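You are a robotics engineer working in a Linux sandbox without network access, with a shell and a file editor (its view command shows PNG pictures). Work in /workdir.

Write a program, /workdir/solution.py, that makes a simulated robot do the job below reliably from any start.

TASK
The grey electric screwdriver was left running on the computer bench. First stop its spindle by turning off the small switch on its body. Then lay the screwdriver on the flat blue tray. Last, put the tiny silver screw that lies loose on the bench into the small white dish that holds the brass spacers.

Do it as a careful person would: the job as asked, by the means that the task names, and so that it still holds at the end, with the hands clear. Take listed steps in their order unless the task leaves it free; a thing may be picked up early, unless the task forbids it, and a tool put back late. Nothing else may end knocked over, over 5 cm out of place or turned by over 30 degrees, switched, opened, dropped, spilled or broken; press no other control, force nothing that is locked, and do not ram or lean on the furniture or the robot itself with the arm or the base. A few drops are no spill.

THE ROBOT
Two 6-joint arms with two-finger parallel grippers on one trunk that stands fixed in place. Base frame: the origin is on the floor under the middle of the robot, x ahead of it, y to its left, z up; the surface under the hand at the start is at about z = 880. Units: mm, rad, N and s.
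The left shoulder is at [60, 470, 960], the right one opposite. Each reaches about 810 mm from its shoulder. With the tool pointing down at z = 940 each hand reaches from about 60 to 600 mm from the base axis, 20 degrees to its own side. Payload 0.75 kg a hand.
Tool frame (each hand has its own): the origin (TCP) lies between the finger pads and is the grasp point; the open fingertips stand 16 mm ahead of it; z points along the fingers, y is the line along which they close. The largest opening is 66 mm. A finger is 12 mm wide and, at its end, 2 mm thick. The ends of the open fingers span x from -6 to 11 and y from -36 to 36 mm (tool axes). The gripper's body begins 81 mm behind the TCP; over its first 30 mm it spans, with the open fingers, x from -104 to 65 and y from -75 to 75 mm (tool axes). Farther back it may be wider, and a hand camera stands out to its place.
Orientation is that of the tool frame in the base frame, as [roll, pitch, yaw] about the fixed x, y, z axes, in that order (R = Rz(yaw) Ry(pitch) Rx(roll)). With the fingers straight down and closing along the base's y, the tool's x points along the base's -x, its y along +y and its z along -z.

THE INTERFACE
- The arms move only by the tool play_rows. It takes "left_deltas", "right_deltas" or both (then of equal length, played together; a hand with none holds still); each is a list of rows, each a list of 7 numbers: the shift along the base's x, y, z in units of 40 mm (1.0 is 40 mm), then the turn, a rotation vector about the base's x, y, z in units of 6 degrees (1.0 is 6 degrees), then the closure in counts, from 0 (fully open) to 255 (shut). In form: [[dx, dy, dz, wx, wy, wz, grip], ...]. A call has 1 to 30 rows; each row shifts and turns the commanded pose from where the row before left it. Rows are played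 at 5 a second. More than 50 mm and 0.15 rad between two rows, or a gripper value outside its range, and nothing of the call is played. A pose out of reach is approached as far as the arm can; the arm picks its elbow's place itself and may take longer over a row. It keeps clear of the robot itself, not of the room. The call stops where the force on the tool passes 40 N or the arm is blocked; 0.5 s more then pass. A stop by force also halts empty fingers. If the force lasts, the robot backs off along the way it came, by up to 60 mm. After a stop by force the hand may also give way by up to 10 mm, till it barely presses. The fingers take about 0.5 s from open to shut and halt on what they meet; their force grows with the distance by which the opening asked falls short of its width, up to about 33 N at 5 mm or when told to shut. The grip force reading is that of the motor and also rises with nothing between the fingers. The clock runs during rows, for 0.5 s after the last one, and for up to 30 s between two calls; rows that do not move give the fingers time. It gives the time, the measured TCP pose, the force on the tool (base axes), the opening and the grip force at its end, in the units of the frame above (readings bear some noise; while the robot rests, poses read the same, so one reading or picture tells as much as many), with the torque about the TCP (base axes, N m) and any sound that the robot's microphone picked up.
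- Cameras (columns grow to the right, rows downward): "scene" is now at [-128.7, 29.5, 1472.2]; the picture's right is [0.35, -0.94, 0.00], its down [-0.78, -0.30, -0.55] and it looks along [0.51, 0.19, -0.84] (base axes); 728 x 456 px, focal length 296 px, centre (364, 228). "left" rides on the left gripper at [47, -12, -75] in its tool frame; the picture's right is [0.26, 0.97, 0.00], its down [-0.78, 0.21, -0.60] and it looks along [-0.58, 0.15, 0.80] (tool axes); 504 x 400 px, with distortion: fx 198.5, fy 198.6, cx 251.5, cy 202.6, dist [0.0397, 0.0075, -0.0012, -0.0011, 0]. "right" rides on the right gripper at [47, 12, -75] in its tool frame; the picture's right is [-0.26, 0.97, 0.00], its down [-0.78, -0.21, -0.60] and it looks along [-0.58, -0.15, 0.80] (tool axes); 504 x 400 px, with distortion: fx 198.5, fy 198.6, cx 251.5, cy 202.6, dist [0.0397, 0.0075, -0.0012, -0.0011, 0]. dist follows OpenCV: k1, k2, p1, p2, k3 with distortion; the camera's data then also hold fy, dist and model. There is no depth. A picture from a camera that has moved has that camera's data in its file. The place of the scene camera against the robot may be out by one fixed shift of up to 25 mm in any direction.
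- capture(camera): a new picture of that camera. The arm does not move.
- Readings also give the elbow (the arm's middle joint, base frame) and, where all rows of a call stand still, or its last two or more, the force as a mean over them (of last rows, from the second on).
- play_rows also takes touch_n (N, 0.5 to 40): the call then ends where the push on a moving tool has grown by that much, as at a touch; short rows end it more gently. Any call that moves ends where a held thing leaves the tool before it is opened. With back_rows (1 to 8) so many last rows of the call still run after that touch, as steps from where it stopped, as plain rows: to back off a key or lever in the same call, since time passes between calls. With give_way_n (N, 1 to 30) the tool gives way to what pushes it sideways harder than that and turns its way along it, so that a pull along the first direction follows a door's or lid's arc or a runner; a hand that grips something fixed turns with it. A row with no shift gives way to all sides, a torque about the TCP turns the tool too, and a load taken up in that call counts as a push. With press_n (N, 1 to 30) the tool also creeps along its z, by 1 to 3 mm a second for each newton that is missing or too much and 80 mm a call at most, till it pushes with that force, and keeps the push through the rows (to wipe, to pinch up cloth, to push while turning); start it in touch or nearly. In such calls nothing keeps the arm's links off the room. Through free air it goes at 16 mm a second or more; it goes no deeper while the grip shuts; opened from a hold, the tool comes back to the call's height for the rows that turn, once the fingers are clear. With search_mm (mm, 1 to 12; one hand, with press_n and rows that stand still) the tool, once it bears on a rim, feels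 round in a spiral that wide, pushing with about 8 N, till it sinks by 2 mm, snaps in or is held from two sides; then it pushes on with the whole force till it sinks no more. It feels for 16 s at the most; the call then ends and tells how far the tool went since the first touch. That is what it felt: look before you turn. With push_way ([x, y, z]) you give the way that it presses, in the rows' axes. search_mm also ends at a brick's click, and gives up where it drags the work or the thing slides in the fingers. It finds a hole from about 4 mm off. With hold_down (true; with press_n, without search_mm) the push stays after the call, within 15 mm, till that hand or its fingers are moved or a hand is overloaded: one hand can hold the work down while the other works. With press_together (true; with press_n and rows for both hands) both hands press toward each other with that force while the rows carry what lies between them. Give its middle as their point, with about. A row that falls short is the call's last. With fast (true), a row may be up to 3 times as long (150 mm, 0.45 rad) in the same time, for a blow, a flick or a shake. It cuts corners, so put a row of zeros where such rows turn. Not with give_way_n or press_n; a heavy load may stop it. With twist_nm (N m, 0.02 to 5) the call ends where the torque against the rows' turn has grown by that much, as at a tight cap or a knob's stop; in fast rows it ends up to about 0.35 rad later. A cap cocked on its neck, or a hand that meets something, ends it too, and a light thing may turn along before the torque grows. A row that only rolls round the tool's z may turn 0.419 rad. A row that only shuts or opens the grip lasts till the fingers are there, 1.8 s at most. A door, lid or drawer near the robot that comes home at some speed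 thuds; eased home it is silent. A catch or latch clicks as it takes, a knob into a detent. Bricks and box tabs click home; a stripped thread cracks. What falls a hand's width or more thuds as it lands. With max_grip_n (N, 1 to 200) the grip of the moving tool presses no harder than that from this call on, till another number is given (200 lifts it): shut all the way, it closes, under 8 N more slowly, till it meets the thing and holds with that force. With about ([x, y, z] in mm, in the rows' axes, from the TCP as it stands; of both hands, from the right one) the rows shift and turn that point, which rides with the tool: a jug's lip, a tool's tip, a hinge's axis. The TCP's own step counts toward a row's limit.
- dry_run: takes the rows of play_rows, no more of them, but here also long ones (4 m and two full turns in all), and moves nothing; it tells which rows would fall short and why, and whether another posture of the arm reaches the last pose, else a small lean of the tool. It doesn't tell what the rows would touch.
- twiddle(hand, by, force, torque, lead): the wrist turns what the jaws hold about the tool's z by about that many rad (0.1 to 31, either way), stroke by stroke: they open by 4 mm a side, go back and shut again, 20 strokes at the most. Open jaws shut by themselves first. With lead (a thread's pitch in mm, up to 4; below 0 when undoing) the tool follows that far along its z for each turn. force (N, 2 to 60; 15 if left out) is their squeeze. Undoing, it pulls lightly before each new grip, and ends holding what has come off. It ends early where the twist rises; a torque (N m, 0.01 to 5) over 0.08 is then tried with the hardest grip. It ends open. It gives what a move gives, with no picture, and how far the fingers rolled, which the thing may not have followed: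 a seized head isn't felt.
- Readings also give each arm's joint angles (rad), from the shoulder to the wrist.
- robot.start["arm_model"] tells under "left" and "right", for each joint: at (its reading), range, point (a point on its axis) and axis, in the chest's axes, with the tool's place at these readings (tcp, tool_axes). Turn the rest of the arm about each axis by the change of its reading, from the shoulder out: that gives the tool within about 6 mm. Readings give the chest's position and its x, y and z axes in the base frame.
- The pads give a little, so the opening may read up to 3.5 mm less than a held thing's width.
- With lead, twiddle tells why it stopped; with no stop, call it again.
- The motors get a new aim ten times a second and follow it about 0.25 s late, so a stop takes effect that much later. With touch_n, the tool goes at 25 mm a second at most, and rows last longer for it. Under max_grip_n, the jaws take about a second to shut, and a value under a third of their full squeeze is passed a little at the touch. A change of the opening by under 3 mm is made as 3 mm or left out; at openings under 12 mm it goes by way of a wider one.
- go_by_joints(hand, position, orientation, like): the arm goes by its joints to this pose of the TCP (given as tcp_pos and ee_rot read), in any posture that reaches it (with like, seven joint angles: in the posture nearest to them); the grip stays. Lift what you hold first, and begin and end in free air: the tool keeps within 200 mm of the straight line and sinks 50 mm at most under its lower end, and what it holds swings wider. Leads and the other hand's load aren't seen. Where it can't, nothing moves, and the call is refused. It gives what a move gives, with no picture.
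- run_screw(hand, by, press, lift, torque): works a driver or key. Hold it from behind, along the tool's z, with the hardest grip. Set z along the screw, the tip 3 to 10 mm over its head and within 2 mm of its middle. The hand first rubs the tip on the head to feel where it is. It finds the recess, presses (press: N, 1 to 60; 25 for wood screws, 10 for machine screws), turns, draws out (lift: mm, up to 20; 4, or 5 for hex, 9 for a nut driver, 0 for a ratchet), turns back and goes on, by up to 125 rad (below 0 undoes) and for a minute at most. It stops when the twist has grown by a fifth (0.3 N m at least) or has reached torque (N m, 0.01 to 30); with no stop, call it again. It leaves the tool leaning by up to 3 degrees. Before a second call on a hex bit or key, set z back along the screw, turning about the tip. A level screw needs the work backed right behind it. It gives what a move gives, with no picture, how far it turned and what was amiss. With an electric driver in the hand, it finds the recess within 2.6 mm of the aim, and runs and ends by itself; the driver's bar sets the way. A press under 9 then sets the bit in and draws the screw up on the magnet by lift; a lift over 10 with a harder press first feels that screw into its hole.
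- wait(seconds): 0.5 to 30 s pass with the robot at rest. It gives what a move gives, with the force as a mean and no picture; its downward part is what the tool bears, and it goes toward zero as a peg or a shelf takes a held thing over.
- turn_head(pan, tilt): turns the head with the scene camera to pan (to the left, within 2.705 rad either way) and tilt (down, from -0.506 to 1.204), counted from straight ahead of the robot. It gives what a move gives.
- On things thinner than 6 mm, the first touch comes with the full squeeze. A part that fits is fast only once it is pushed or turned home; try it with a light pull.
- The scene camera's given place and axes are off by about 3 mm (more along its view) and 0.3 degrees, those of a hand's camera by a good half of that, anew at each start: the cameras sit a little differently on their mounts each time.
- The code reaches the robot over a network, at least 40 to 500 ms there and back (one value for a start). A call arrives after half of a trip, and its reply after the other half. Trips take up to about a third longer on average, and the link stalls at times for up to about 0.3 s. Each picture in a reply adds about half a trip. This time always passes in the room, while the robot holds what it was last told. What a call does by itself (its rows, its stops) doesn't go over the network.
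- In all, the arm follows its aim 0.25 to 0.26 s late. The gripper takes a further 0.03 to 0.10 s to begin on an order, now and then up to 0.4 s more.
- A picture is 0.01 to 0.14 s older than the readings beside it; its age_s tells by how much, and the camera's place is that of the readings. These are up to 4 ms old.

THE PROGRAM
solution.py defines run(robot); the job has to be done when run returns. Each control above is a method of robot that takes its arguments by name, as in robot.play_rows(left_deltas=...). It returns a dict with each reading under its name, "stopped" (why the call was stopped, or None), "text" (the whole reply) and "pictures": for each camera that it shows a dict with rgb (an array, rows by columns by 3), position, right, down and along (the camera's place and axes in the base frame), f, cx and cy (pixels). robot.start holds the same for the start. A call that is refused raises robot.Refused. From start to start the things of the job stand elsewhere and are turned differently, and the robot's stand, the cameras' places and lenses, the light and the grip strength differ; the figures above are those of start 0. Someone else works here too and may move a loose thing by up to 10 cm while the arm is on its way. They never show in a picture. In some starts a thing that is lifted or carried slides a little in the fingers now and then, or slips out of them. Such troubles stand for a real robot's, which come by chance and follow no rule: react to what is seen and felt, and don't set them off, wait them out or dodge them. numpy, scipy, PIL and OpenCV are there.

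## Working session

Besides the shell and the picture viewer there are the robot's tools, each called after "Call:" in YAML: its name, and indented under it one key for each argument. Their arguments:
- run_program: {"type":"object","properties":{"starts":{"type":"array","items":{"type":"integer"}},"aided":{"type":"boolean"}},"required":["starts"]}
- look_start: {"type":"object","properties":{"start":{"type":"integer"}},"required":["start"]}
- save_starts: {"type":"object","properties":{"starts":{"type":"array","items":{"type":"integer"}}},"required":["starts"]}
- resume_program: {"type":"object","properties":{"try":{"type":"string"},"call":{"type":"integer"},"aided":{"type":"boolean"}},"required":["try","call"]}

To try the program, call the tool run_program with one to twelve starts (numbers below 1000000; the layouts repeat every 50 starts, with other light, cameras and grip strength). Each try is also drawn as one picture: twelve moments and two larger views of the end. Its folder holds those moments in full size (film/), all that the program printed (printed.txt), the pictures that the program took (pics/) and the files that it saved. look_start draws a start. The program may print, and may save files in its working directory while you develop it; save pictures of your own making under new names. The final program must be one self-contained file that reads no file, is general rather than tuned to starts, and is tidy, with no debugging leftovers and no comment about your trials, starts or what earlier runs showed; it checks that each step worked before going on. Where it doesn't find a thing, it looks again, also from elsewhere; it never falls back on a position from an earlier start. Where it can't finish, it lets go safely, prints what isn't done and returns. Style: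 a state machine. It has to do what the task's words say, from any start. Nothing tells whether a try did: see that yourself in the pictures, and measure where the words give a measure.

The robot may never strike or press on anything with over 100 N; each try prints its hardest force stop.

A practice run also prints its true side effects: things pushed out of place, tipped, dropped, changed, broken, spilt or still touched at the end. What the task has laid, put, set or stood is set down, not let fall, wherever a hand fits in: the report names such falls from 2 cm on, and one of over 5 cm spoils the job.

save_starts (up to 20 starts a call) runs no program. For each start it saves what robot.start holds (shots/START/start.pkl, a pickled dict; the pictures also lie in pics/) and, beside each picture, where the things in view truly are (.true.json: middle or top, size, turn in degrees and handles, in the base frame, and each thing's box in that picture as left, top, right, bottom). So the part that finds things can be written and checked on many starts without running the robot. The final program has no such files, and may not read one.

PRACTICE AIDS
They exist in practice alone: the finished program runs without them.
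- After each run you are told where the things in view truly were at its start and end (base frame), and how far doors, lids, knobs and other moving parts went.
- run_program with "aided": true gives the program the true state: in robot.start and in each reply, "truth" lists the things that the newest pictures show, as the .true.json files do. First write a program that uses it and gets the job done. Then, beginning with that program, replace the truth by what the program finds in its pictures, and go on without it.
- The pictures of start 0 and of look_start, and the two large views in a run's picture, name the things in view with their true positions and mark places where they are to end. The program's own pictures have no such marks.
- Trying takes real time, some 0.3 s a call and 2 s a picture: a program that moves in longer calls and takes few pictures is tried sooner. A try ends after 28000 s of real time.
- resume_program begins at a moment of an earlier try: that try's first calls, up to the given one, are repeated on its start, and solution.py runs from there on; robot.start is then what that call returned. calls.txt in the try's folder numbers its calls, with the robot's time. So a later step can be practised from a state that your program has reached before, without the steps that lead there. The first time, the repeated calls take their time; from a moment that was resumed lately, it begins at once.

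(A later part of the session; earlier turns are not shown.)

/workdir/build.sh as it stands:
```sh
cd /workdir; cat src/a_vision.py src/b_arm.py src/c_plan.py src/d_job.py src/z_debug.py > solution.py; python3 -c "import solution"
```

```bash
cd /workdir && cat src/d_job.py
```

```text
# ---------------------------------------------------------------- the job

HEAD_POSES = ((0.15, 0.87), (0.5, 0.95), (-0.3, 0.9), (0.15, 0.65))
MOST_STEPS, MOST_TROUBLES = 150, 20
MOST_TROUBLES = 6  # DBG


def need(found, complaint):
    if not found:
        raise Trouble(complaint)
    return found


class Job:
    """A state machine: each state does one step, checks it, and returns the next state."""

    def __init__(self, robot):
        self.rig = Rig(robot)
        self.arms = [Arm(self.rig, side) for side in ("left", "right")]
        self.scene_shift = np.zeros(3)      # puts the scene camera right, as the hands have found it
        self.floor = BENCH                  # the bench top, as the hands have found it
        self.driver = self.tray = self.dish = self.screw = self.free = None
        self.holder = None                  # the arm that holds something
        self.grip = None                    # that hand's pose on the screwdriver
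        self.side = 0.0                     # how far the screwdriver has rolled over
        self.can_switch = False             # whether that grip leaves the toggle free
        self.failed_picks, self.flips, self.push_height = [], 0, 0.0
        self.searches, self.false_screws = 0, []
        self.switched_off = self.set_down = self.laid = self.screw_taken = self.screw_in = False

    def run(self):
        state, troubles = self.survey, 0
        for _ in range(MOST_STEPS):
            print("STATE", state.__name__, self.rig.readings["clock"])  # DBG
            try:
                state = state()
            except Trouble as trouble:
                print("Trouble:", trouble)
                state, troubles = self.recover, troubles + 1
            if not state:
                return print("Done: the screwdriver is off and on the tray, the screw is in the dish.")
            if troubles > MOST_TROUBLES:
                break
        self.give_up()

    def other(self, arm):
        return self.arms[arm is self.arms[0]]

    def still_holding(self):
        return self.holder and (20 < self.holder.opening < 33 if self.grip else 1.2 < self.holder.opening < 9)

    def locate(self, view, thing, last=None):
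        """A thing's pose on the bench by the scene camera, or None. The last pose helps where it is partly hidden."""
        rough = search(view, thing)
        agreement, fine = max((match(view, thing, guess, (10, 10, 8, 1e-3, 1e-3, 0.1), 10 * (guess is last))
                               for guess in (last, rough) if guess), key=lambda entry: entry[0], default=(0, None))
        if agreement < 0.6:
            return last or rough
        ray = fine.pos - view.camera.pos
        return fine.shifted(ray * (BENCH + thing.height / 2 - fine.pos[2]) / ray[2])

    def glance(self, thing, last):
        return self.locate(self.rig.look("scene", self.scene_shift), thing, last)

    # ---- taking stock

    def survey(self):
        for arm in self.arms:
            arm.park()
        for pan, tilt in HEAD_POSES:
            self.rig.call("turn_head", pan=pan, tilt=tilt)
            view = self.rig.look("scene", self.scene_shift)
            self.tray, self.dish = self.locate(view, TRAY), self.locate(view, DISH)
            if self.tray and self.dish:
                view.hide(DISH, self.dish)
                self.driver = self.locate(view, self.model)
                if self.driver:
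                    break
        else:
            raise Trouble("the screwdriver, the tray or the dish is not in sight")
        corners = (self.tray.inverse() @ self.driver)(FOOTPRINT)
        self.laid = self.switched_off and self.set_down and (abs(corners[:, :2]) < [147, 92]).all()
        self.laid = self.laid or MODE == "screw"  # DBG
        if not self.laid:
            self.free = FreeSpace(view, self.driver, self.tray, self.dish)
            return self.take_driver
        if self.screw_in:
            return None
        return self.check_dish if self.screw_taken else self.seek_screw

    def recover(self):
        if self.still_holding():
            self.other(self.holder).park()
            self.holder.lift(max(self.floor + CLEARANCE - self.holder.pose(TIP)[2], 0))
            return self.go_on_with_driver if self.grip else self.place_screw
        self.holder = self.grip = None
        for arm in self.arms:
            arm.set_jaws(min(arm.opening + 16, 66))
        return self.survey

    def give_up(self):
        try:
            if self.still_holding():
                arm = self.holder
                self.other(arm).park()
                arm.touch_down(arm.pose.shifted((self.floor + 14 - arm.pose(TIP)[2]) * UP))
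                arm.let_go(arm.opening + 16)
            for arm in self.arms:
                arm.park()
        except Trouble as trouble:
            print("Trouble:", trouble)
        steps = {"switching the screwdriver off": self.switched_off, "laying it on the tray": self.laid,
                 "putting the screw into the dish": self.screw_in}
        print("Not done:", ", ".join(step for step, done in steps.items() if not done))

    # ---- the screwdriver

    @property
    def model(self):
        return driver_model(self.side, self.switched_off)

    @property
    def held(self):
        return self.holder.pose @ self.grip.inverse()

    def take_driver(self):
        if self.switched_off:
            plan = plan_pick(self.arms, CARRY_GRIPS, self.driver, self.failed_picks,
                             then=lambda arm, grip: plan_lay(arm, grip, self.tray))
        else:
            plan = plan_pick(self.arms, SWITCH_GRIPS, self.driver, self.failed_picks)
        _, arm, grip, roll = need(plan or plan_pick(self.arms, CARRY_GRIPS, self.driver, self.failed_picks),
                                  "the screwdriver is out of reach")
        self.failed_picks.append((arm, grip))
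        print("   pick", arm.side, plan and round(plan[0], 1), yaw_and_lean(grip.rot), roll)  # DBG
        grasp = rolled(roll) @ grip.shifted(20 * abs(roll) * UP)        # keeps the lower fingertip off the bench
        arm.set_jaws(66)
        hover = backed(self.driver @ grasp, 110)
        arm.move(hover.shifted([-50, 0, 30]))
        arm.move(hover)
        view = arm.look()
        rough = search(view, self.model, around(self.driver.pos, 200), self.driver.yaw + np.radians(np.arange(-30, 31, 5)))
        self.side, driver = need(rough and identify_driver(view, rough, self.switched_off),
                                 "the screwdriver is not where it was")
        print("   identify", self.side, " ".join(TD)); TD.clear()  # DBG
        if flat_distance(driver.pos, self.driver.pos) > 50 or abs(wrap(driver.yaw - self.driver.yaw)) > 0.6:
            self.driver = Pose.level(driver.pos, driver.yaw)
            return self.take_driver
        unmoved = fit(self.rig.look("scene", self.scene_shift), self.model, self.driver, (1, 1, 1, 0.01, 0.01, 0.01))
        print("   unmoved", bool(unmoved), fit.info)  # DBG
        for distance, within in ((60, 4), (32, 2)):
            arm.move(backed(driver @ grasp, distance), within)
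            before = driver
            driver = fit(arm.look(), self.model, driver, (8, 8, 8, 0.04, 0.04, 0.05), 20, GRIP_POINT, least=0.45)
            print("   fit", driver and driver.pos - before.pos, driver and round(np.degrees(driver.tilt)), fit.info)  # DBG
            need(driver and flat_distance(driver.pos, before.pos) < 12, "the screwdriver has moved")
            arm.set_jaws(40)
        if unmoved:
            self.scene_shift[:2] += (driver.pos - self.driver.pos)[:2]
        self.floor = driver(GRIP_POINT)[2] - GRIP_POINT[2] - 13
        for distance in (14, 0):
            arm.move(backed(driver @ grasp, distance), within=1.5, stride=10)
        arm.ease_off(11)
        grip_taken = rolled(-roll) @ driver.inverse() @ arm.pose
        self.set_down = False
        arm.set_jaws(0)
        print("   grip", arm.opening, grip_taken.pos, self.scene_shift, round(self.floor))  # DBG
        need(21 < arm.opening < 30, "the fingers missed the screwdriver")
        self.holder, self.grip, self.can_switch = arm, grip_taken, grip in SWITCH_GRIPS
        self.failed_picks, self.flips, self.push_height = [], 0, 0.0
        arm.lift(CLEARANCE, within=3)
        return self.go_on_with_driver

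    def look_at_held(self):
        """Look through the holding hand's camera: note how the screwdriver sits and how its toggle leans."""
        need(self.still_holding(), "the screwdriver slipped out")
        view = self.holder.look()
        seen = (fit(view, self.model, self.held, (4, 1, 3, 0.004, 0.08, 0.01), 0, GRIP_POINT)
                or fit(view, self.model, self.held, (10, 2, 8, 0.05, 0.2, 0.05), 20, GRIP_POINT, least=0.5))
        print("   held", seen and (self.held.inverse() @ seen)(GRIP_POINT) - GRIP_POINT, seen and np.degrees(turn_vector(self.held.rot.T @ seen.rot)), fit.info, "lean %.2f" % toggle_lean(view, (seen or self.held) @ rolled(self.side)))  # DBG
        if seen:
            self.grip = seen.inverse() @ self.holder.pose
            lean = 0 if self.side else toggle_lean(view, seen)
            self.switched_off = lean < (0.3 if self.switched_off else -0.35)
        return view

    def carry(self, driver, clearance=CLEARANCE):
        """Bring the screwdriver, level and low over the bench, to above this pose; it is drawn back before it turns."""
        arm, held = self.holder, self.held
        height = self.floor + 13 + clearance
        goal = Pose([*driver.pos[:2], height], driver.rot) @ self.grip
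        if np.linalg.norm(goal.pos - arm.pose.pos) > 20:
            arm.take_up_slack()
            level = Pose.level([*held.pos[:2], max(height, self.held.pos[2])], held.yaw) @ self.grip
            if held.tilt > 0.06:
                arm.move(level, stride=12)
            if level.pos[0] > goal.pos[0] + 40:
                arm.move(arm.pose.shifted([goal.pos[0] - level.pos[0], 0, 0]), stride=18)
                arm.take_up_slack()
        arm.move(goal, within=4, stride=18)

    def go_on_with_driver(self):
        self.look_at_held()
        if MODE[:3] == "tip" and self.switched_off == (MODE[3] == "1") and not hasattr(self, "tipped"):  # DBG
            self.tipped = True; a = self.holder; h = self.held  # DBG
            a.move(Pose.level([430, 215, h.pos[2] + 20], h.yaw) @ rolled(1.0 if MODE[4] == "+" else -1.0) @ self.grip, within=4); a.set_jaws(66); a.lift(60)  # DBG
            raise Trouble("tipped on purpose")  # DBG
        if self.switched_off:
            return self.lay_driver
        return self.show_switch if self.can_switch and self.flips < 5 else self.pass_driver

    def show_switch(self):
        pusher = self.other(self.holder)
        _, place = need(plan_showing(self.holder, pusher, self.grip, self.side, self.free), "the hands cannot meet")
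        print("   show", round(_, 1), place.pos, round(np.degrees(place.yaw)))  # DBG
        self.carry(place, place.pos[2] - BENCH - 13)
        self.look_at_held()
        pusher.set_jaws(44)
        pusher.move((self.held @ rolled(self.side) @ WATCH).shifted(self.held.rot @ [-30, 0, 0] + 60 * UP), stride=35)
        return self.flip_switch

    def flip_switch(self):
        """Set the other hand's fingers astride the toggle and sweep them sideways until it clicks."""
        holder, pusher, driver = self.holder, self.other(self.holder), self.held @ rolled(self.side)
        self.flips += 1
        for stance, within, reach in ((WATCH, 5, 44), (WATCH, 2.5, 12), (PUSH.shifted([-6, 0, 10]), 2, 8)):
            pusher.move(driver @ stance, within, stride=20)
            before = driver  # DBG
            driver = fit(pusher.look(), driver_model(), driver, (10, 10, 10, 0.05, 0.05, 0.05), reach, TOGGLE_ON.pos,
                         least=0.5)
            print("   air", fit.info, driver and (before.inverse()(driver(TOGGLE_ON.pos)) - TOGGLE_ON.pos, np.degrees(turn_vector(before.rot.T @ driver.rot))))  # DBG
            need(driver, "the switch is not in sight")
        in_holder, push = holder.pose.inverse() @ driver, PUSH.shifted(self.push_height * UP)
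        pusher.move(driver @ push, within=1.5, stride=12)
        clicks, swept = self.rig.clicks, False
        for _ in range(12 + 4 * self.flips):
            driver = holder.pose @ in_holder
            off = push.pos - driver.inverse()(pusher.pose.pos)
            swept = off[1] > 24
            TD.append("%.0f,%.0f/%.0f" % (off[1], -off[2], (driver.rot.T @ self.rig.readings[pusher.side + "_force"])[1]))  # DBG
            if swept or self.rig.clicks > clicks:
                break
            pusher.play([driver.rot @ [0.7 * off[0], -4, 0.7 * off[2]]])
        print("   sweep", " ".join(TD), holder.opening); TD.clear()  # DBG
        self.push_height += -2.5 if swept else 2.0
        self.switched_off = self.rig.clicks > clicks
        pusher.move(driver @ push.shifted(10 * UP), within=3, stride=8)
        pusher.move(driver @ WATCH, stride=12)
        self.look_at_held()
        if not self.switched_off and self.flips < 5:
            return self.flip_switch
        pusher.move(pusher.pose.shifted(driver.rot @ [-30, 0, 0] + 60 * UP))
        pusher.park()
        return self.go_on_with_driver

    def set_driver_down(self, driver):
        arm = self.holder
        self.carry(driver)
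        arm.touch_down(driver @ self.grip)
        need(self.still_holding(), "the screwdriver slipped out")
        self.holder = self.grip = None
        self.set_down = self.switched_off
        arm.let_go(38)
        return self.survey

    def lay_driver(self):
        self.tray = self.glance(TRAY, self.tray)
        plan = plan_lay(self.holder, self.grip, self.tray)
        passing = plan and plan[0] > 4 and self.plan_handover()
        if not plan or passing and passing[0] + 2 < plan[0]:
            return self.pass_driver
        print("   lay", round(plan[0], 1), plan[1].pos, round(np.degrees(plan[1].yaw)), round(np.degrees(plan[1].tilt)))  # DBG
        self.carry(plan[1])
        tray = fit(self.look_at_held(), TRAY, self.tray, (15, 15, 6, 0.05, 0.05, 0.05), 50)
        print("   tray", tray and tray.pos - self.tray.pos, fit.info)  # DBG
        tray = tray or fit(self.rig.look("scene", self.scene_shift), TRAY, self.tray, (3, 3, 3, 1e-3, 1e-3, 0.02))
        need(tray, "the tray is not under the hand")
        need(self.switched_off, "the switch is on again")
        return self.set_driver_down(tray @ self.tray.inverse() @ plan[1])

    def plan_handover(self):
        if self.switched_off:
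            takers = [(plan[0], arm, grip) for arm in self.arms for grip in CARRY_GRIPS
                      for plan in [plan_lay(arm, grip, self.tray)] if plan]
        else:
            takers = [(0, arm, grip) for arm in self.arms for grip in SWITCH_GRIPS]
        return plan_pass(self.holder, self.grip, takers, self.free)

    def pass_driver(self):
        """Put the screwdriver down on bare bench where the next step can take it."""
        _, place = need(self.plan_handover(), "there is no room to change hands")
        print("   pass", round(_, 1), place.pos, round(np.degrees(place.yaw)))  # DBG
        return self.set_driver_down(place.shifted((self.floor - BENCH) * UP))

    # ---- the screw

    def seek_screw(self):
        """Fly a hand's camera over the bench, from where the screw was last seen, until it shows."""
        start = self.screw.pos if self.screw else LOOKOUTS[0]
        stagger = self.searches % 2 * np.array([30, -60, 0])
        for spot in sorted(LOOKOUTS, key=lambda spot: np.linalg.norm((spot - start) * [1, 2, 0])):
            _, pose, arm = cheapest([plan and (*plan, arm) for arm in self.arms
                                     for plan in [plan_reach(arm, spot + stagger, arm.square_yaw)]])
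            self.other(arm).park()
            arm.set_jaws(66)
            arm.move(pose, stride=40)
            for score, screw in find_screws(arm.look(), around(spot, 220), self.floor, step=0.8):
                print("   lookout", spot[:2], round(float(score), 2), screw.pos[:2])  # DBG
                if score > 0.35 and all(flat_distance(screw.pos, false) > 15 for false in self.false_screws):
                    self.screw = screw
                    return self.take_screw
        self.searches, self.false_screws = self.searches + 1, []
        raise Trouble("the screw is not in sight")

    def see_screw(self, view, reach, least=0.35):
        """The screw where it is seen near its last place, or None."""
        for score, screw in find_screws(view, around(self.screw.pos, reach + 25), self.floor):
            print("   see", round(float(score), 2), (screw.pos - self.screw.pos)[:2], round(np.degrees(wrap(screw.yaw - self.screw.yaw))))  # DBG
            if score > least and flat_distance(screw.pos, self.screw.pos) < reach:
                return screw
        return None

    def pinch(self, arm, shift=(HEAD_GRIP, 0, 0)):
        return self.screw @ need(plan_pinch(arm, self.screw), "the screw is out of reach")[1].shifted(shift)

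    def take_screw(self):
        plans = [(plan_pinch(arm, self.screw), plan_reach(arm, self.dish.pos, 0.0), arm) for arm in self.arms]
        _, arm = need(cheapest([pinch and reach and (pinch[0] + reach[0], arm) for pinch, reach, arm in plans]),
                      "the screw is out of reach")
        self.other(arm).park()
        arm.set_jaws(66)
        confirmed = False
        for height, within in ((85, None), (48, 4)):
            arm.move(self.pinch(arm).shifted(height * UP), within, stride=25)
            view = arm.look()
            seen = self.see_screw(view, 25) or self.see_screw(view, 120, least=0.5)
            if seen:
                before, self.screw, confirmed = self.screw, seen, True
                if flat_distance(seen.pos, before.pos) > 25:
                    return self.take_screw
        if not confirmed:
            self.false_screws.append(self.screw.pos)
            raise Trouble("the screw is not where it seemed to be")
        _, shift, opening = plan_gap(view, self.screw)
        print("   gap", round(_, 1), shift, opening)  # DBG
        arm.set_jaws(opening)
        arm.move(self.pinch(arm, shift).shifted(28 * UP), within=2, stride=15)
        view = arm.look()
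        seen = self.see_screw(view, 8, least=0.5)
        self.screw = Pose(seen.pos, self.screw.rot) if seen else self.screw
        print("   there", clutter(view, self.screw(grid((-8, 9, -3, 4), 0.0, 1.0))).mean())  # DBG
        need(clutter(view, self.screw(grid((-8, 9, -3, 4), 0.0, 1.0))).mean() > 0.15, "the screw has moved")
        arm.touch_down(self.pinch(arm, shift))
        self.floor = arm.pose(TIP)[2]
        arm.look()  # DBG
        arm.set_jaws(0)
        print("   pinch", arm.opening, round(self.floor, 1))  # DBG
        need(1.2 < arm.opening < 9, "the fingers missed the screw")
        self.holder, self.screw_taken = arm, True
        arm.lift(CLEARANCE - 6, within=4)
        if self.see_screw(arm.look(), 6, least=0.5):
            arm.touch_down(self.pinch(arm, shift))
            self.holder = None
            raise Trouble("the screw is still on the bench")
        return self.place_screw

    def hover_over_dish(self, arm, height):
        """Bring the dish into the hand's view: its pose, and the view."""
        dish = self.dish = self.glance(DISH, self.dish)
        bearing = arm.bearing(dish.pos)
        spot = dish.pos + 25 * heading(bearing) + (self.floor + height - dish.pos[2]) * UP
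        arm.move(need(plan_reach(arm, spot, bearing), "the dish is out of reach")[1], within=5, stride=18)
        view = arm.look()
        seen = fit(view, DISH, dish, (15, 15, 6, 0.06, 0.06, 0.1), 50)
        print("   dish", seen and seen.pos - dish.pos, fit.info)  # DBG
        return need(seen, "the dish is not under the hand"), view

    def place_screw(self):
        arm = self.holder
        dish, view = self.hover_over_dish(arm, CLEARANCE - 2)
        _, drop = need(plan_drop(arm, view, dish), "the dish is out of reach")
        print("   drop", round(_, 1), drop(TIP))  # DBG
        for _ in range(2):
            arm.move((dish @ drop).shifted(28 * UP), within=2, stride=12)
            dish = need(fit(arm.look(), DISH, dish, (4, 4, 3, 0.02, 0.02, 0.03)), "the dish has moved")
        arm.touch_down(dish @ drop)
        self.holder, self.screw = None, Pose(dish.pos)
        arm.let_go(13)
        return self.check_dish

    def check_dish(self):
        nearest = min(self.arms, key=lambda arm: flat_distance(arm.pose.pos, self.dish.pos))
        arm = nearest if plan_reach(nearest, self.dish.pos + [40, 0, 70], 0.0) else self.other(nearest)
        self.other(arm).park()
        arm.set_jaws(66)
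        dish, view = self.hover_over_dish(arm, 70)
        print("   steel", steel_in_dish(view, dish))  # DBG
        self.screw_in = steel_in_dish(view, dish) > 35
        return self.survey if self.screw_in else self.seek_screw


def run(robot):
    Job(robot).run()
```

```bash
cd /workdir && sed -i 's/^MODES = .*/MODES = {}/' src/z_debug.py && sh build.sh && python3 -c "import solution" && grep -n "^MODES" solution.py
```

```text
1166:MODES = {}
```

Call:
run_program:
  starts: [8,17,6,13,15,20,21,22,23,26]

```text
start 8: the program ran to its end; ended at 246 s after 251 calls; force stops 0; side effects: none; picture: runs/021_start8/film.png
truly, at the start (base frame, mm): electric screwdriver middle [515.0, 155.0, 893.0], turned 88.0 degrees; repair tray middle [464.0, -86.0, 887.0], turned 8.0 degrees; hex screw middle [384.0, 274.0, 884.0], turned 138.0 degrees; parts dish middle [380.0, 119.0, 887.0], turned 12.0 degrees; brass board spacer middle [387.0, 136.0, 887.0], turned 65.0 degrees; brass board spacer middle [350.0, 119.0, 887.0], turned 19.0 degrees; brass board spacer middle [376.0, 105.0, 887.0], turned 42.0 degrees; laptop service hatch middle [440.0, -392.0, 912.0], turned to -0.0 degrees (shut 0.0, open 110.0); brass board spacer middle [412.0, 119.0, 887.0], turned 88.0 degrees; patch cable middle [380.0, 430.0, 883.0]; laptop base middle [448.0, -430.0, 895.0], turned -90.0 degrees; network plug middle [527.0, 370.0, 886.0], turned -90.0 degrees; crimping press lever middle [671.0, 180.0, 1087.0], turned to -0.0 degrees (shut 0.0, open 50.0); cable lug middle [600.0, 320.0, 887.0], turned 90.0 degrees; network plug middle [527.0, 490.0, 886.0], turned -90.0 degrees; cable tester power switch middle [684.0, 387.0, 923.0], turned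 to -28.0 degrees (shut -28.0, open 28.0)
truly, at the end (base frame, mm): electric screwdriver switch middle [406.0, -114.0, 916.0], turned to -28.0 degrees (shut -28.0, open 28.0); electric screwdriver middle [462.0, -88.0, 897.0], turned 22.0 degrees; repair tray middle [464.0, -92.0, 887.0], turned 7.0 degrees; hex screw middle [397.0, 105.0, 888.0], turned 53.0 degrees; parts dish middle [378.0, 122.0, 887.0], turned 12.0 degrees; patch cable middle [380.0, 430.0, 883.0]; laptop service hatch middle [440.0, -392.0, 912.0], turned to -0.0 degrees (shut 0.0, open 110.0); laptop base middle [448.0, -430.0, 895.0], turned -90.0 degrees; network plug middle [527.0, 370.0, 886.0], turned -90.0 degrees; hard disk middle [350.0, 730.0, 965.0], turned -90.0 degrees; network plug middle [527.0, 490.0, 886.0], turned -90.0 degrees; hard disk middle [425.0, 730.0, 965.0], turned -90.0 degrees; brass board spacer middle [385.0, 139.0, 887.0], turned 65.0 degrees; brass board spacer middle [348.0, 122.0, 887.0], turned 19.0 degrees; disk rack middle [388.0, 730.0, 911.0], turned -90.0 degrees; brass board spacer middle [410.0, 122.0, 887.0], turned 88.0 degrees
truly, parts that move: laptop service hatch turns from 0 (shut) to 110 (open) degrees: -0 at the start, -0 to -0 on the way, -0 at the end; crimping press lever turns from 0 (shut) to 50 (open) degrees: -0 at the start, -0 to -0 on the way, -0 at the end; cable tester power switch turns from -28 (shut) to 28 (open) degrees: -28 at the start, -28 to -28 on the way, -28 at the end; electric screwdriver switch turns from -28 (shut) to 28 (open) degrees: 28 at the start, -28 to 28 on the way, -28 at the end; air duster switch turns from -28 (shut) to 28 (open) degrees: -28 at the start, -28 to -28 on the way, -28 at the end
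Done: the screwdriver is off and on the tray, the screw is in the dish.
calls 251 pics 35 clock 245.9

start 17: the program ran to its end; ended at 390 s after 297 calls; force stops 0; side effects: none; picture: runs/021_start17/film.png
truly, at the start (base frame, mm): electric screwdriver switch middle [476.0, 83.0, 912.0], turned to 28.0 degrees (shut -28.0, open 28.0); electric screwdriver middle [492.0, 22.0, 893.0], turned -72.0 degrees; repair tray middle [455.0, -243.0, 887.0], turned 164.0 degrees; hex screw middle [343.0, 87.0, 884.0], turned 67.0 degrees; parts dish middle [361.0, -9.0, 887.0], turned -32.0 degrees; brass board spacer middle [349.0, -17.0, 887.0], turned -2.0 degrees; brass board spacer middle [340.0, 12.0, 887.0], turned -25.0 degrees; brass board spacer middle [384.0, -31.0, 887.0], turned 44.0 degrees; patch cable middle [380.0, 280.0, 883.0]; network plug middle [527.0, 220.0, 886.0], turned -90.0 degrees; cable lug middle [600.0, 170.0, 887.0], turned 90.0 degrees; crimping press lever middle [671.0, 30.0, 1087.0], turned to -0.0 degrees (shut 0.0, open 50.0); network plug middle [527.0, 340.0, 886.0], turned -90.0 degrees
truly, at the end (base frame, mm): electric screwdriver switch middle [393.0, -243.0, 916.0], turned to -28.0 degrees (shut -28.0, open 28.0); electric screwdriver middle [455.0, -240.0, 897.0], turned 0.0 degrees; repair tray middle [454.0, -244.0, 887.0], turned 164.0 degrees; hex screw middle [365.0, 2.0, 888.0], turned 37.0 degrees; parts dish middle [359.0, -10.0, 887.0], turned -32.0 degrees; hard disk middle [350.0, 580.0, 965.0], turned -90.0 degrees; hard disk middle [425.0, 580.0, 965.0], turned -90.0 degrees; laptop service hatch middle [440.0, -542.0, 912.0], turned to -0.0 degrees (shut 0.0, open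 110.0); disk rack middle [388.0, 580.0, 911.0], turned -90.0 degrees; patch cable middle [380.0, 280.0, 883.0]; laptop base middle [448.0, -580.0, 895.0], turned -90.0 degrees; network plug middle [527.0, 340.0, 886.0], turned -90.0 degrees; network plug middle [527.0, 220.0, 886.0], turned -90.0 degrees
truly, parts that move: electric screwdriver switch turns from -28 (shut) to 28 (open) degrees: 28 at the start, -28 to 28 on the way, -28 at the end; crimping press lever turns from 0 (shut) to 50 (open) degrees: -0 at the start, -0 to -0 on the way, -0 at the end; disk copier power switch turns from -28 (shut) to 28 (open) degrees: -28 at the start, -28 to -28 on the way, -28 at the end; laptop service hatch turns from 0 (shut) to 110 (open) degrees: -0 at the start, -0 to -0 on the way, -0 at the end; disk copier erase key slides from 0 (shut) to 3 (open) mm: -0 at the start, -0 to -0 on the way, -0 at the end; cable tester power switch turns from -28 (shut) to 28 (open) degrees: -28 at the start, -28 to -28 on the way, -28 at the end; air duster switch turns from -28 (shut) to 28 (open) degrees: -28 at the start, -28 to -28 on the way, -28 at the end
Trouble: the screwdriver slipped out
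Trouble: the left arm stopped: stopped in row 1 (right hand): the held thing left the tool; the commanded pose
Done: the screwdriver is off and on the tray, the screw is in the dish.
calls 297 pics 41 clock 389.5

start 6: the program ran to its end; ended at 289 s after 279 calls; force stops 0; side effects: none; picture: runs/021_start6/film.png
truly, at the start (base frame, mm): electric screwdriver middle [424.0, 99.0, 893.0], turned 91.0 degrees; repair tray middle [401.0, -178.0, 887.0], turned -178.0 degrees; hex screw middle [217.0, 167.0, 884.0], turned 94.0 degrees; parts dish middle [330.0, 126.0, 887.0], turned 77.0 degrees; brass board spacer middle [317.0, 139.0, 887.0], turned 130.0 degrees; brass board spacer middle [317.0, 99.0, 887.0], turned 84.0 degrees; brass board spacer middle [341.0, 117.0, 887.0], turned 107.0 degrees; brass board spacer middle [343.0, 155.0, 887.0], turned 153.0 degrees; crimping press lever middle [621.0, 130.0, 1087.0], turned to -0.0 degrees (shut 0.0, open 50.0); patch cable middle [330.0, 380.0, 883.0]; network plug middle [477.0, 320.0, 886.0], turned -90.0 degrees; cable lug middle [550.0, 270.0, 887.0], turned 90.0 degrees; air duster switch middle [664.0, -155.0, 1055.0], turned to -28.0 degrees (shut -28.0, open 28.0); air duster middle [668.0, -205.0, 964.0], turned -90.0 degrees; crimping press middle [618.0, 130.0, 945.0], turned -90.0 degrees; laptop service hatch middle [390.0, -442.0, 912.0], turned to -0.0 degrees (shut 0.0, open 110.0)
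truly, at the end (base frame, mm): electric screwdriver switch middle [463.0, -187.0, 916.0], turned to -28.0 degrees (shut -28.0, open 28.0); electric screwdriver middle [402.0, -176.0, 897.0], turned 168.0 degrees; repair tray middle [401.0, -178.0, 887.0], turned -178.0 degrees; hex screw middle [320.0, 112.0, 888.0], turned 38.0 degrees; parts dish middle [330.0, 125.0, 887.0], turned 77.0 degrees; laptop service hatch middle [390.0, -442.0, 912.0], turned to -0.0 degrees (shut 0.0, open 110.0); patch cable middle [330.0, 380.0, 883.0]; laptop base middle [398.0, -480.0, 895.0], turned -90.0 degrees; hard disk middle [300.0, 680.0, 965.0], turned -90.0 degrees; network plug middle [477.0, 440.0, 886.0], turned -90.0 degrees; hard disk middle [375.0, 680.0, 965.0], turned -90.0 degrees; network plug middle [477.0, 320.0, 886.0], turned -90.0 degrees; disk rack middle [338.0, 680.0, 911.0], turned -90.0 degrees; brass board spacer middle [343.0, 154.0, 887.0], turned 153.0 degrees; brass board spacer middle [318.0, 139.0, 887.0], turned 130.0 degrees; cable lug middle [550.0, 270.0, 887.0], turned 90.0 degrees
truly, parts that move: crimping press lever turns from 0 (shut) to 50 (open) degrees: -0 at the start, -0 to -0 on the way, -0 at the end; air duster switch turns from -28 (shut) to 28 (open) degrees: -28 at the start, -28 to -28 on the way, -28 at the end; laptop service hatch turns from 0 (shut) to 110 (open) degrees: -0 at the start, -0 to -0 on the way, -0 at the end; disk copier power switch turns from -28 (shut) to 28 (open) degrees: -28 at the start, -28 to -28 on the way, -28 at the end; cable tester power switch turns from -28 (shut) to 28 (open) degrees: -28 at the start, -28 to -28 on the way, -28 at the end; electric screwdriver switch turns from -28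 (shut) to 28 (open) degrees: 28 at the start, -28 to 28 on the way, -28 at the end
Trouble: the left arm stopped: stopped in row 1 (left hand): the held thing left the tool; the commanded pose 
Done: the screwdriver is off and on the tray, the screw is in the dish.
calls 279 pics 41 clock 288.7

start 13: the program ran to its end; ended at 215 s after 240 calls; force stops 0; side effects: none; picture: runs/021_start13/film.png
truly, at the start (base frame, mm): electric screwdriver switch middle [379.0, 201.0, 912.0], turned to 28.0 degrees (shut -28.0, open 28.0); electric screwdriver middle [410.0, 146.0, 893.0], turned -57.0 degrees; repair tray middle [394.0, -118.0, 887.0], turned 13.0 degrees; hex screw middle [296.0, 278.0, 884.0], turned -15.0 degrees; parts dish middle [280.0, 129.0, 887.0], turned 82.0 degrees; brass board spacer middle [291.0, 159.0, 887.0], turned 158.0 degrees; laptop service hatch middle [390.0, -392.0, 912.0], turned to -0.0 degrees (shut 0.0, open 110.0); brass board spacer middle [266.0, 141.0, 887.0], turned 135.0 degrees; laptop base middle [398.0, -430.0, 895.0], turned -90.0 degrees; patch cable middle [330.0, 430.0, 883.0]; brass board spacer middle [292.0, 121.0, 887.0], turned 112.0 degrees; brass board spacer middle [269.0, 101.0, 887.0], turned 89.0 degrees; network plug middle [477.0, 370.0, 886.0], turned -90.0 degrees; crimping press lever middle [621.0, 180.0, 1087.0], turned to -0.0 degrees (shut 0.0, open 50.0); cable lug middle [550.0, 320.0, 887.0], turned 90.0 degrees; network plug middle [477.0, 490.0, 886.0], turned -90.0 degrees
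truly, at the end (base frame, mm): electric screwdriver switch middle [337.0, -134.0, 916.0], turned to -28.0 degrees (shut -28.0, open 28.0); electric screwdriver middle [397.0, -117.0, 897.0], turned 13.0 degrees; repair tray middle [394.0, -118.0, 887.0], turned 13.0 degrees; hex screw middle [271.0, 124.0, 888.0], turned -146.0 degrees; parts dish middle [280.0, 129.0, 887.0], turned 82.0 degrees; laptop service hatch middle [390.0, -392.0, 912.0], turned to -0.0 degrees (shut 0.0, open 110.0); patch cable middle [330.0, 430.0, 883.0]; laptop base middle [398.0, -430.0, 895.0], turned -90.0 degrees; network plug middle [477.0, 370.0, 886.0], turned -90.0 degrees; network plug middle [477.0, 490.0, 886.0], turned -90.0 degrees; hard disk middle [300.0, 730.0, 965.0], turned -90.0 degrees; brass board spacer middle [291.0, 158.0, 887.0], turned 158.0 degrees; hard disk middle [375.0, 730.0, 965.0], turned -90.0 degrees; brass board spacer middle [266.0, 141.0, 887.0], turned 135.0 degrees; cable lug middle [550.0, 320.0, 887.0], turned 90.0 degrees; brass board spacer middle [292.0, 120.0, 887.0], turned 112.0 degrees
truly, parts that move: electric screwdriver switch turns from -28 (shut) to 28 (open) degrees: 28 at the start, -28 to 28 on the way, -28 at the end; laptop service hatch turns from 0 (shut) to 110 (open) degrees: -0 at the start, -0 to -0 on the way, -0 at the end; crimping press lever turns from 0 (shut) to 50 (open) degrees: -0 at the start, -0 to -0 on the way, -0 at the end; cable tester power switch turns from -28 (shut) to 28 (open) degrees: -28 at the start, -28 to -28 on the way, -28 at the end
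Done: the screwdriver is off and on the tray, the screw is in the dish.
calls 240 pics 35 clock 215.4

start 15: the program ran to its end; ended at 237 s after 230 calls; force stops 0; side effects: none; picture: runs/021_start15/film.png
truly, at the start (base frame, mm): electric screwdriver middle [356.0, 93.0, 893.0], turned 165.0 degrees; repair tray middle [290.0, -148.0, 887.0], turned -103.0 degrees; hex screw middle [324.0, 238.0, 884.0], turned 46.0 degrees; parts dish middle [263.0, 199.0, 887.0], turned 88.0 degrees; brass board spacer middle [276.0, 192.0, 887.0], turned 118.0 degrees; brass board spacer middle [255.0, 170.0, 887.0], turned 95.0 degrees; brass board spacer middle [271.0, 230.0, 887.0], turned 163.0 degrees; brass board spacer middle [248.0, 210.0, 887.0], turned 140.0 degrees; patch cable middle [330.0, 380.0, 883.0]; crimping press lever middle [621.0, 130.0, 1087.0], turned to -0.0 degrees (shut 0.0, open 50.0); network plug middle [477.0, 320.0, 886.0], turned -90.0 degrees; cable lug middle [550.0, 270.0, 887.0], turned 90.0 degrees; air duster switch middle [664.0, -155.0, 1055.0], turned to -28.0 degrees (shut -28.0, open 28.0); network plug middle [477.0, 440.0, 886.0], turned -90.0 degrees; crimping press middle [618.0, 130.0, 945.0], turned -90.0 degrees; cable tester power switch middle [634.0, 337.0, 923.0], turned to -28.0 degrees (shut -28.0, open 28.0)
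truly, at the end (base frame, mm): electric screwdriver middle [271.0, -125.0, 897.0], turned -89.0 degrees; repair tray middle [290.0, -148.0, 887.0], turned -103.0 degrees; hex screw middle [260.0, 191.0, 888.0], turned 53.0 degrees; parts dish middle [264.0, 202.0, 887.0], turned 87.0 degrees; laptop service hatch middle [390.0, -442.0, 912.0], turned to -0.0 degrees (shut 0.0, open 110.0); patch cable middle [330.0, 380.0, 883.0]; laptop base middle [398.0, -480.0, 895.0], turned -90.0 degrees; hard disk middle [300.0, 680.0, 965.0], turned -90.0 degrees; brass board spacer middle [271.0, 232.0, 887.0], turned 163.0 degrees; network plug middle [477.0, 440.0, 886.0], turned -90.0 degrees; hard disk middle [375.0, 680.0, 965.0], turned -90.0 degrees; brass board spacer middle [249.0, 213.0, 887.0], turned 140.0 degrees; network plug middle [477.0, 320.0, 886.0], turned -90.0 degrees; brass board spacer middle [276.0, 194.0, 887.0], turned 117.0 degrees; brass board spacer middle [255.0, 173.0, 887.0], turned 94.0 degrees; disk rack middle [338.0, 680.0, 911.0], turned -90.0 degrees
truly, parts that move: crimping press lever turns from 0 (shut) to 50 (open) degrees: -0 at the start, -0 to -0 on the way, -0 at the end; air duster switch turns from -28 (shut) to 28 (open) degrees: -28 at the start, -28 to -28 on the way, -28 at the end; cable tester power switch turns from -28 (shut) to 28 (open) degrees: -28 at the start, -28 to -28 on the way, -28 at the end; laptop service hatch turns from 0 (shut) to 110 (open) degrees: -0 at the start, -0 to -0 on the way, -0 at the end; electric screwdriver switch turns from -28 (shut) to 28 (open) degrees: 28 at the start, -28 to 28 on the way, -28 at the end
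Done: the screwdriver is off and on the tray, the screw is in the dish.
calls 230 pics 35 clock 236.6

start 20: the program ran to its end; ended at 224 s after 241 calls; force stops 0; side effects: none; picture: runs/021_start20/film.png
truly, at the start (base frame, mm): electric screwdriver switch middle [423.0, 63.0, 912.0], turned to 28.0 degrees (shut -28.0, open 28.0); electric screwdriver middle [407.0, 124.0, 893.0], turned 108.0 degrees; repair tray middle [317.0, -133.0, 887.0], turned 10.0 degrees; parts dish middle [258.0, 117.0, 887.0], turned 39.0 degrees; laptop service hatch middle [390.0, -392.0, 912.0], turned to -0.0 degrees (shut 0.0, open 110.0); brass board spacer middle [286.0, 132.0, 887.0], turned 115.0 degrees; laptop base middle [398.0, -430.0, 895.0], turned -90.0 degrees; patch cable middle [330.0, 430.0, 883.0]; network plug middle [477.0, 370.0, 886.0], turned -90.0 degrees; crimping press lever middle [621.0, 180.0, 1087.0], turned to -0.0 degrees (shut 0.0, open 50.0); cable lug middle [550.0, 320.0, 887.0], turned 90.0 degrees; network plug middle [477.0, 490.0, 886.0], turned -90.0 degrees; cable tester power switch middle [634.0, 387.0, 923.0], turned to -28.0 degrees (shut -28.0, open 28.0); crimping press middle [618.0, 180.0, 945.0], turned -90.0 degrees; audio lead middle [318.0, -814.0, 883.0]; cable tester middle [668.0, 430.0, 904.0], turned -90.0 degrees
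truly, at the end (base frame, mm): electric screwdriver switch middle [261.0, -149.0, 916.0], turned to -28.0 degrees (shut -28.0, open 28.0); electric screwdriver middle [321.0, -133.0, 897.0], turned 12.0 degrees; repair tray middle [317.0, -133.0, 887.0], turned 10.0 degrees; hex screw middle [240.0, 122.0, 888.0], turned 176.0 degrees; parts dish middle [254.0, 119.0, 887.0], turned 39.0 degrees; laptop service hatch middle [390.0, -392.0, 912.0], turned to -0.0 degrees (shut 0.0, open 110.0); patch cable middle [330.0, 430.0, 883.0]; laptop base middle [398.0, -430.0, 895.0], turned -90.0 degrees; network plug middle [477.0, 370.0, 886.0], turned -90.0 degrees; network plug middle [477.0, 490.0, 886.0], turned -90.0 degrees; hard disk middle [300.0, 730.0, 965.0], turned -90.0 degrees; hard disk middle [375.0, 730.0, 965.0], turned -90.0 degrees; cable lug middle [550.0, 320.0, 887.0], turned 90.0 degrees; brass board spacer middle [253.0, 137.0, 887.0], turned 92.0 degrees; brass board spacer middle [283.0, 134.0, 887.0], turned 115.0 degrees; disk rack middle [338.0, 730.0, 911.0], turned -90.0 degrees
truly, parts that move: electric screwdriver switch turns from -28 (shut) to 28 (open) degrees: 28 at the start, -28 to 28 on the way, -28 at the end; laptop service hatch turns from 0 (shut) to 110 (open) degrees: -0 at the start, -0 to -0 on the way, -0 at the end; crimping press lever turns from 0 (shut) to 50 (open) degrees: -0 at the start, -0 to -0 on the way, -0 at the end; cable tester power switch turns from -28 (shut) to 28 (open) degrees: -28 at the start, -28 to -28 on the way, -28 at the end; disk copier power switch turns from -28 (shut) to 28 (open) degrees: -28 at the start, -28 to -28 on the way, -28 at the end; air duster switch turns from -28 (shut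) to 28 (open) degrees: -28 at the start, -28 to -28 on the way, -28 at the end
Done: the screwdriver is off and on the tray, the screw is in the dish.
calls 241 pics 35 clock 223.9

start 21: the program ran to its end; ended at 248 s after 272 calls; force stops 0; side effects: none; picture: runs/021_start21/film.png
truly, at the start (base frame, mm): electric screwdriver middle [499.0, 198.0, 893.0], turned 90.0 degrees; repair tray middle [435.0, -97.0, 887.0], turned -10.0 degrees; hex screw middle [427.0, 285.0, 884.0], turned 116.0 degrees; parts dish middle [396.0, 113.0, 887.0], turned -160.0 degrees; brass board spacer middle [398.0, 127.0, 887.0], turned -130.0 degrees; brass board spacer middle [365.0, 108.0, 887.0], turned -84.0 degrees; brass board spacer middle [425.0, 117.0, 887.0], turned -153.0 degrees; brass board spacer middle [392.0, 95.0, 887.0], turned -107.0 degrees; laptop service hatch middle [440.0, -342.0, 912.0], turned to -0.0 degrees (shut 0.0, open 110.0); laptop base middle [448.0, -380.0, 895.0], turned -90.0 degrees; patch cable middle [380.0, 480.0, 883.0]; crimping press lever middle [671.0, 230.0, 1087.0], turned to -0.0 degrees (shut 0.0, open 50.0); network plug middle [527.0, 420.0, 886.0], turned -90.0 degrees; cable lug middle [600.0, 370.0, 887.0], turned 90.0 degrees; audio lead middle [368.0, -764.0, 883.0]; network plug middle [527.0, 540.0, 886.0], turned -90.0 degrees
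truly, at the end (base frame, mm): electric screwdriver switch middle [374.0, -102.0, 916.0], turned to -28.0 degrees (shut -28.0, open 28.0); electric screwdriver middle [436.0, -93.0, 897.0], turned 5.0 degrees; repair tray middle [435.0, -97.0, 887.0], turned -10.0 degrees; hex screw middle [387.0, 109.0, 888.0], turned 60.0 degrees; parts dish middle [396.0, 116.0, 887.0], turned -160.0 degrees; patch cable middle [380.0, 480.0, 883.0]; laptop service hatch middle [440.0, -342.0, 912.0], turned to -0.0 degrees (shut 0.0, open 110.0); laptop base middle [448.0, -380.0, 895.0], turned -90.0 degrees; network plug middle [527.0, 420.0, 886.0], turned -90.0 degrees; network plug middle [527.0, 540.0, 886.0], turned -90.0 degrees; hard disk middle [350.0, 780.0, 965.0], turned -90.0 degrees; brass board spacer middle [397.0, 130.0, 887.0], turned -130.0 degrees; cable lug middle [600.0, 370.0, 887.0], turned 90.0 degrees; brass board spacer middle [364.0, 111.0, 887.0], turned -84.0 degrees; hard disk middle [425.0, 780.0, 965.0], turned -90.0 degrees; brass board spacer middle [425.0, 119.0, 887.0], turned -153.0 degrees
truly, parts that move: laptop service hatch turns from 0 (shut) to 110 (open) degrees: -0 at the start, -0 to -0 on the way, -0 at the end; crimping press lever turns from 0 (shut) to 50 (open) degrees: -0 at the start, -0 to -0 on the way, -0 at the end; cable tester power switch turns from -28 (shut) to 28 (open) degrees: -28 at the start, -28 to -28 on the way, -28 at the end; electric screwdriver switch turns from -28 (shut) to 28 (open) degrees: 28 at the start, -28 to 28 on the way, -28 at the end
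Done: the screwdriver is off and on the tray, the screw is in the dish.
calls 272 pics 35 clock 247.3

start 22: the program ran to its end; ended at 267 s after 265 calls; force stops 0; side effects: none; picture: runs/021_start22/film.png
truly, at the start (base frame, mm): electric screwdriver switch middle [444.0, 268.0, 912.0], turned to 28.0 degrees (shut -28.0, open 28.0); electric screwdriver middle [448.0, 206.0, 893.0], turned -83.0 degrees; repair tray middle [416.0, -102.0, 887.0], turned -81.0 degrees; hex screw middle [354.0, 297.0, 884.0], turned -133.0 degrees; parts dish middle [315.0, 192.0, 887.0], turned 176.0 degrees; laptop service hatch middle [390.0, -392.0, 912.0], turned to -0.0 degrees (shut 0.0, open 110.0); brass board spacer middle [284.0, 200.0, 887.0], turned -108.0 degrees; brass board spacer middle [322.0, 204.0, 887.0], turned -154.0 degrees; laptop base middle [398.0, -430.0, 895.0], turned -90.0 degrees; brass board spacer middle [304.0, 177.0, 887.0], turned -131.0 degrees; brass board spacer middle [344.0, 184.0, 887.0], turned -177.0 degrees; patch cable middle [330.0, 430.0, 883.0]; network plug middle [477.0, 370.0, 886.0], turned -90.0 degrees; crimping press lever middle [621.0, 180.0, 1087.0], turned to -0.0 degrees (shut 0.0, open 50.0); cable lug middle [550.0, 320.0, 887.0], turned 90.0 degrees; network plug middle [477.0, 490.0, 886.0], turned -90.0 degrees
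truly, at the end (base frame, mm): electric screwdriver switch middle [393.0, -47.0, 916.0], turned to -28.0 degrees (shut -28.0, open 28.0); electric screwdriver middle [401.0, -109.0, 897.0], turned -85.0 degrees; repair tray middle [410.0, -105.0, 887.0], turned -81.0 degrees; hex screw middle [299.0, 211.0, 888.0], turned -111.0 degrees; parts dish middle [313.0, 197.0, 887.0], turned 176.0 degrees; laptop service hatch middle [390.0, -392.0, 912.0], turned to -0.0 degrees (shut 0.0, open 110.0); patch cable middle [330.0, 430.0, 883.0]; laptop base middle [398.0, -430.0, 895.0], turned -90.0 degrees; network plug middle [477.0, 370.0, 886.0], turned -90.0 degrees; brass board spacer middle [320.0, 209.0, 887.0], turned -154.0 degrees; brass board spacer middle [282.0, 205.0, 887.0], turned -108.0 degrees; network plug middle [477.0, 490.0, 886.0], turned -90.0 degrees; brass board spacer middle [301.0, 182.0, 887.0], turned -131.0 degrees; brass board spacer middle [341.0, 188.0, 887.0], turned -177.0 degrees; hard disk middle [300.0, 730.0, 965.0], turned -90.0 degrees; hard disk middle [375.0, 730.0, 965.0], turned -90.0 degrees
truly, parts that move: electric screwdriver switch turns from -28 (shut) to 28 (open) degrees: 28 at the start, -28 to 28 on the way, -28 at the end; laptop service hatch turns from 0 (shut) to 110 (open) degrees: -0 at the start, -0 to -0 on the way, -0 at the end; crimping press lever turns from 0 (shut) to 50 (open) degrees: -0 at the start, -0 to -0 on the way, -0 at the end; cable tester power switch turns from -28 (shut) to 28 (open) degrees: -28 at the start, -28 to -28 on the way, -28 at the end
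Trouble: the dish has moved
Trouble: the dish is not under the hand
Trouble: the dish is not under the hand
Done: the screwdriver is off and on the tray, the screw is in the dish.
calls 265 pics 42 clock 266.8

start 23: the program ran to its end; ended at 216 s after 177 calls; force stops 0; side effects: none; picture: runs/021_start23/film.png
truly, at the start (base frame, mm): electric screwdriver middle [433.0, 215.0, 893.0], turned 91.0 degrees; repair tray middle [410.0, -27.0, 887.0], turned 179.0 degrees; hex screw middle [280.0, 327.0, 884.0], turned 17.0 degrees; parts dish middle [261.0, 159.0, 887.0], turned 88.0 degrees; laptop service hatch middle [390.0, -342.0, 912.0], turned to -0.0 degrees (shut 0.0, open 110.0); laptop base middle [398.0, -380.0, 895.0], turned -90.0 degrees; patch cable middle [330.0, 480.0, 883.0]; brass board spacer middle [268.0, 190.0, 887.0], turned 164.0 degrees; brass board spacer middle [246.0, 170.0, 887.0], turned 141.0 degrees; brass board spacer middle [274.0, 152.0, 887.0], turned 118.0 degrees; network plug middle [477.0, 420.0, 886.0], turned -90.0 degrees; brass board spacer middle [254.0, 130.0, 887.0], turned 95.0 degrees; crimping press lever middle [621.0, 230.0, 1087.0], turned to -0.0 degrees (shut 0.0, open 50.0); network plug middle [477.0, 540.0, 886.0], turned -90.0 degrees; cable lug middle [550.0, 370.0, 887.0], turned 90.0 degrees; audio lead middle [318.0, -764.0, 883.0]
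truly, at the end (base frame, mm): electric screwdriver switch middle [460.0, 3.0, 916.0], turned to -28.0 degrees (shut -28.0, open 28.0); electric screwdriver middle [397.0, 2.0, 897.0], turned 178.0 degrees; repair tray middle [409.0, -21.0, 887.0], turned 179.0 degrees; hex screw middle [252.0, 147.0, 888.0], turned 47.0 degrees; parts dish middle [260.0, 161.0, 887.0], turned 88.0 degrees; laptop service hatch middle [390.0, -342.0, 912.0], turned to -0.0 degrees (shut 0.0, open 110.0); laptop base middle [398.0, -380.0, 895.0], turned -90.0 degrees; patch cable middle [330.0, 480.0, 883.0]; network plug middle [477.0, 420.0, 886.0], turned -90.0 degrees; brass board spacer middle [267.0, 192.0, 887.0], turned 164.0 degrees; network plug middle [477.0, 540.0, 886.0], turned -90.0 degrees; brass board spacer middle [245.0, 172.0, 887.0], turned 141.0 degrees; brass board spacer middle [273.0, 154.0, 887.0], turned 118.0 degrees; cable lug middle [550.0, 370.0, 887.0], turned 90.0 degrees; crimping press lever middle [621.0, 230.0, 1087.0], turned to -0.0 degrees (shut 0.0, open 50.0); brass board spacer middle [253.0, 132.0, 887.0], turned 95.0 degrees
truly, parts that move: laptop service hatch turns from 0 (shut) to 110 (open) degrees: -0 at the start, -0 to -0 on the way, -0 at the end; crimping press lever turns from 0 (shut) to 50 (open) degrees: -0 at the start, -0 to -0 on the way, -0 at the end; cable tester power switch turns from -28 (shut) to 28 (open) degrees: -28 at the start, -28 to -28 on the way, -28 at the end; electric screwdriver switch turns from -28 (shut) to 28 (open) degrees: 28 at the start, -28 to 28 on the way, -28 at the end
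Done: the screwdriver is off and on the tray, the screw is in the dish.
calls 177 pics 28 clock 215.6

start 26: the program ran to its end; ended at 234 s after 233 calls; force stops 0; side effects: none; picture: runs/021_start26/film.png
truly, at the start (base frame, mm): electric screwdriver switch middle [483.0, 115.0, 912.0], turned to 28.0 degrees (shut -28.0, open 28.0); electric screwdriver middle [475.0, 177.0, 893.0], turned 101.0 degrees; repair tray middle [430.0, -157.0, 887.0], turned 19.0 degrees; hex screw middle [366.0, 181.0, 884.0], turned -2.0 degrees; parts dish middle [352.0, 105.0, 887.0], turned 16.0 degrees; brass board spacer middle [358.0, 123.0, 887.0], turned 69.0 degrees; brass board spacer middle [322.0, 103.0, 887.0], turned 23.0 degrees; brass board spacer middle [349.0, 91.0, 887.0], turned 46.0 degrees; brass board spacer middle [384.0, 107.0, 887.0], turned 92.0 degrees; laptop service hatch middle [440.0, -442.0, 912.0], turned to -0.0 degrees (shut 0.0, open 110.0); laptop base middle [448.0, -480.0, 895.0], turned -90.0 degrees; patch cable middle [380.0, 380.0, 883.0]; network plug middle [527.0, 320.0, 886.0], turned -90.0 degrees; crimping press lever middle [671.0, 130.0, 1087.0], turned to -0.0 degrees (shut 0.0, open 50.0); cable lug middle [600.0, 270.0, 887.0], turned 90.0 degrees; network plug middle [527.0, 440.0, 886.0], turned -90.0 degrees
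truly, at the end (base frame, mm): electric screwdriver switch middle [484.0, -132.0, 916.0], turned to -28.0 degrees (shut -28.0, open 28.0); electric screwdriver middle [422.0, -140.0, 897.0], turned -176.0 degrees; repair tray middle [430.0, -157.0, 887.0], turned 19.0 degrees; hex screw middle [333.0, 80.0, 888.0], turned 59.0 degrees; parts dish middle [354.0, 105.0, 887.0], turned 16.0 degrees; patch cable middle [380.0, 380.0, 883.0]; laptop service hatch middle [440.0, -442.0, 912.0], turned to -0.0 degrees (shut 0.0, open 110.0); laptop base middle [448.0, -480.0, 895.0], turned -90.0 degrees; hard disk middle [350.0, 680.0, 965.0], turned -90.0 degrees; hard disk middle [425.0, 680.0, 965.0], turned -90.0 degrees; network plug middle [527.0, 440.0, 886.0], turned -90.0 degrees; network plug middle [527.0, 320.0, 886.0], turned -90.0 degrees; disk rack middle [388.0, 680.0, 911.0], turned -90.0 degrees; brass board spacer middle [359.0, 122.0, 887.0], turned 69.0 degrees; brass board spacer middle [324.0, 103.0, 887.0], turned 23.0 degrees; brass board spacer middle [385.0, 107.0, 887.0], turned 92.0 degrees
truly, parts that move: electric screwdriver switch turns from -28 (shut) to 28 (open) degrees: 28 at the start, -28 to 28 on the way, -28 at the end; laptop service hatch turns from 0 (shut) to 110 (open) degrees: -0 at the start, -0 to -0 on the way, -0 at the end; crimping press lever turns from 0 (shut) to 50 (open) degrees: -0 at the start, -0 to -0 on the way, -0 at the end; cable tester power switch turns from -28 (shut) to 28 (open) degrees: -28 at the start, -28 to -28 on the way, -28 at the end
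Done: the screwdriver is off and on the tray, the screw is in the dish.
calls 233 pics 35 clock 233.7
```

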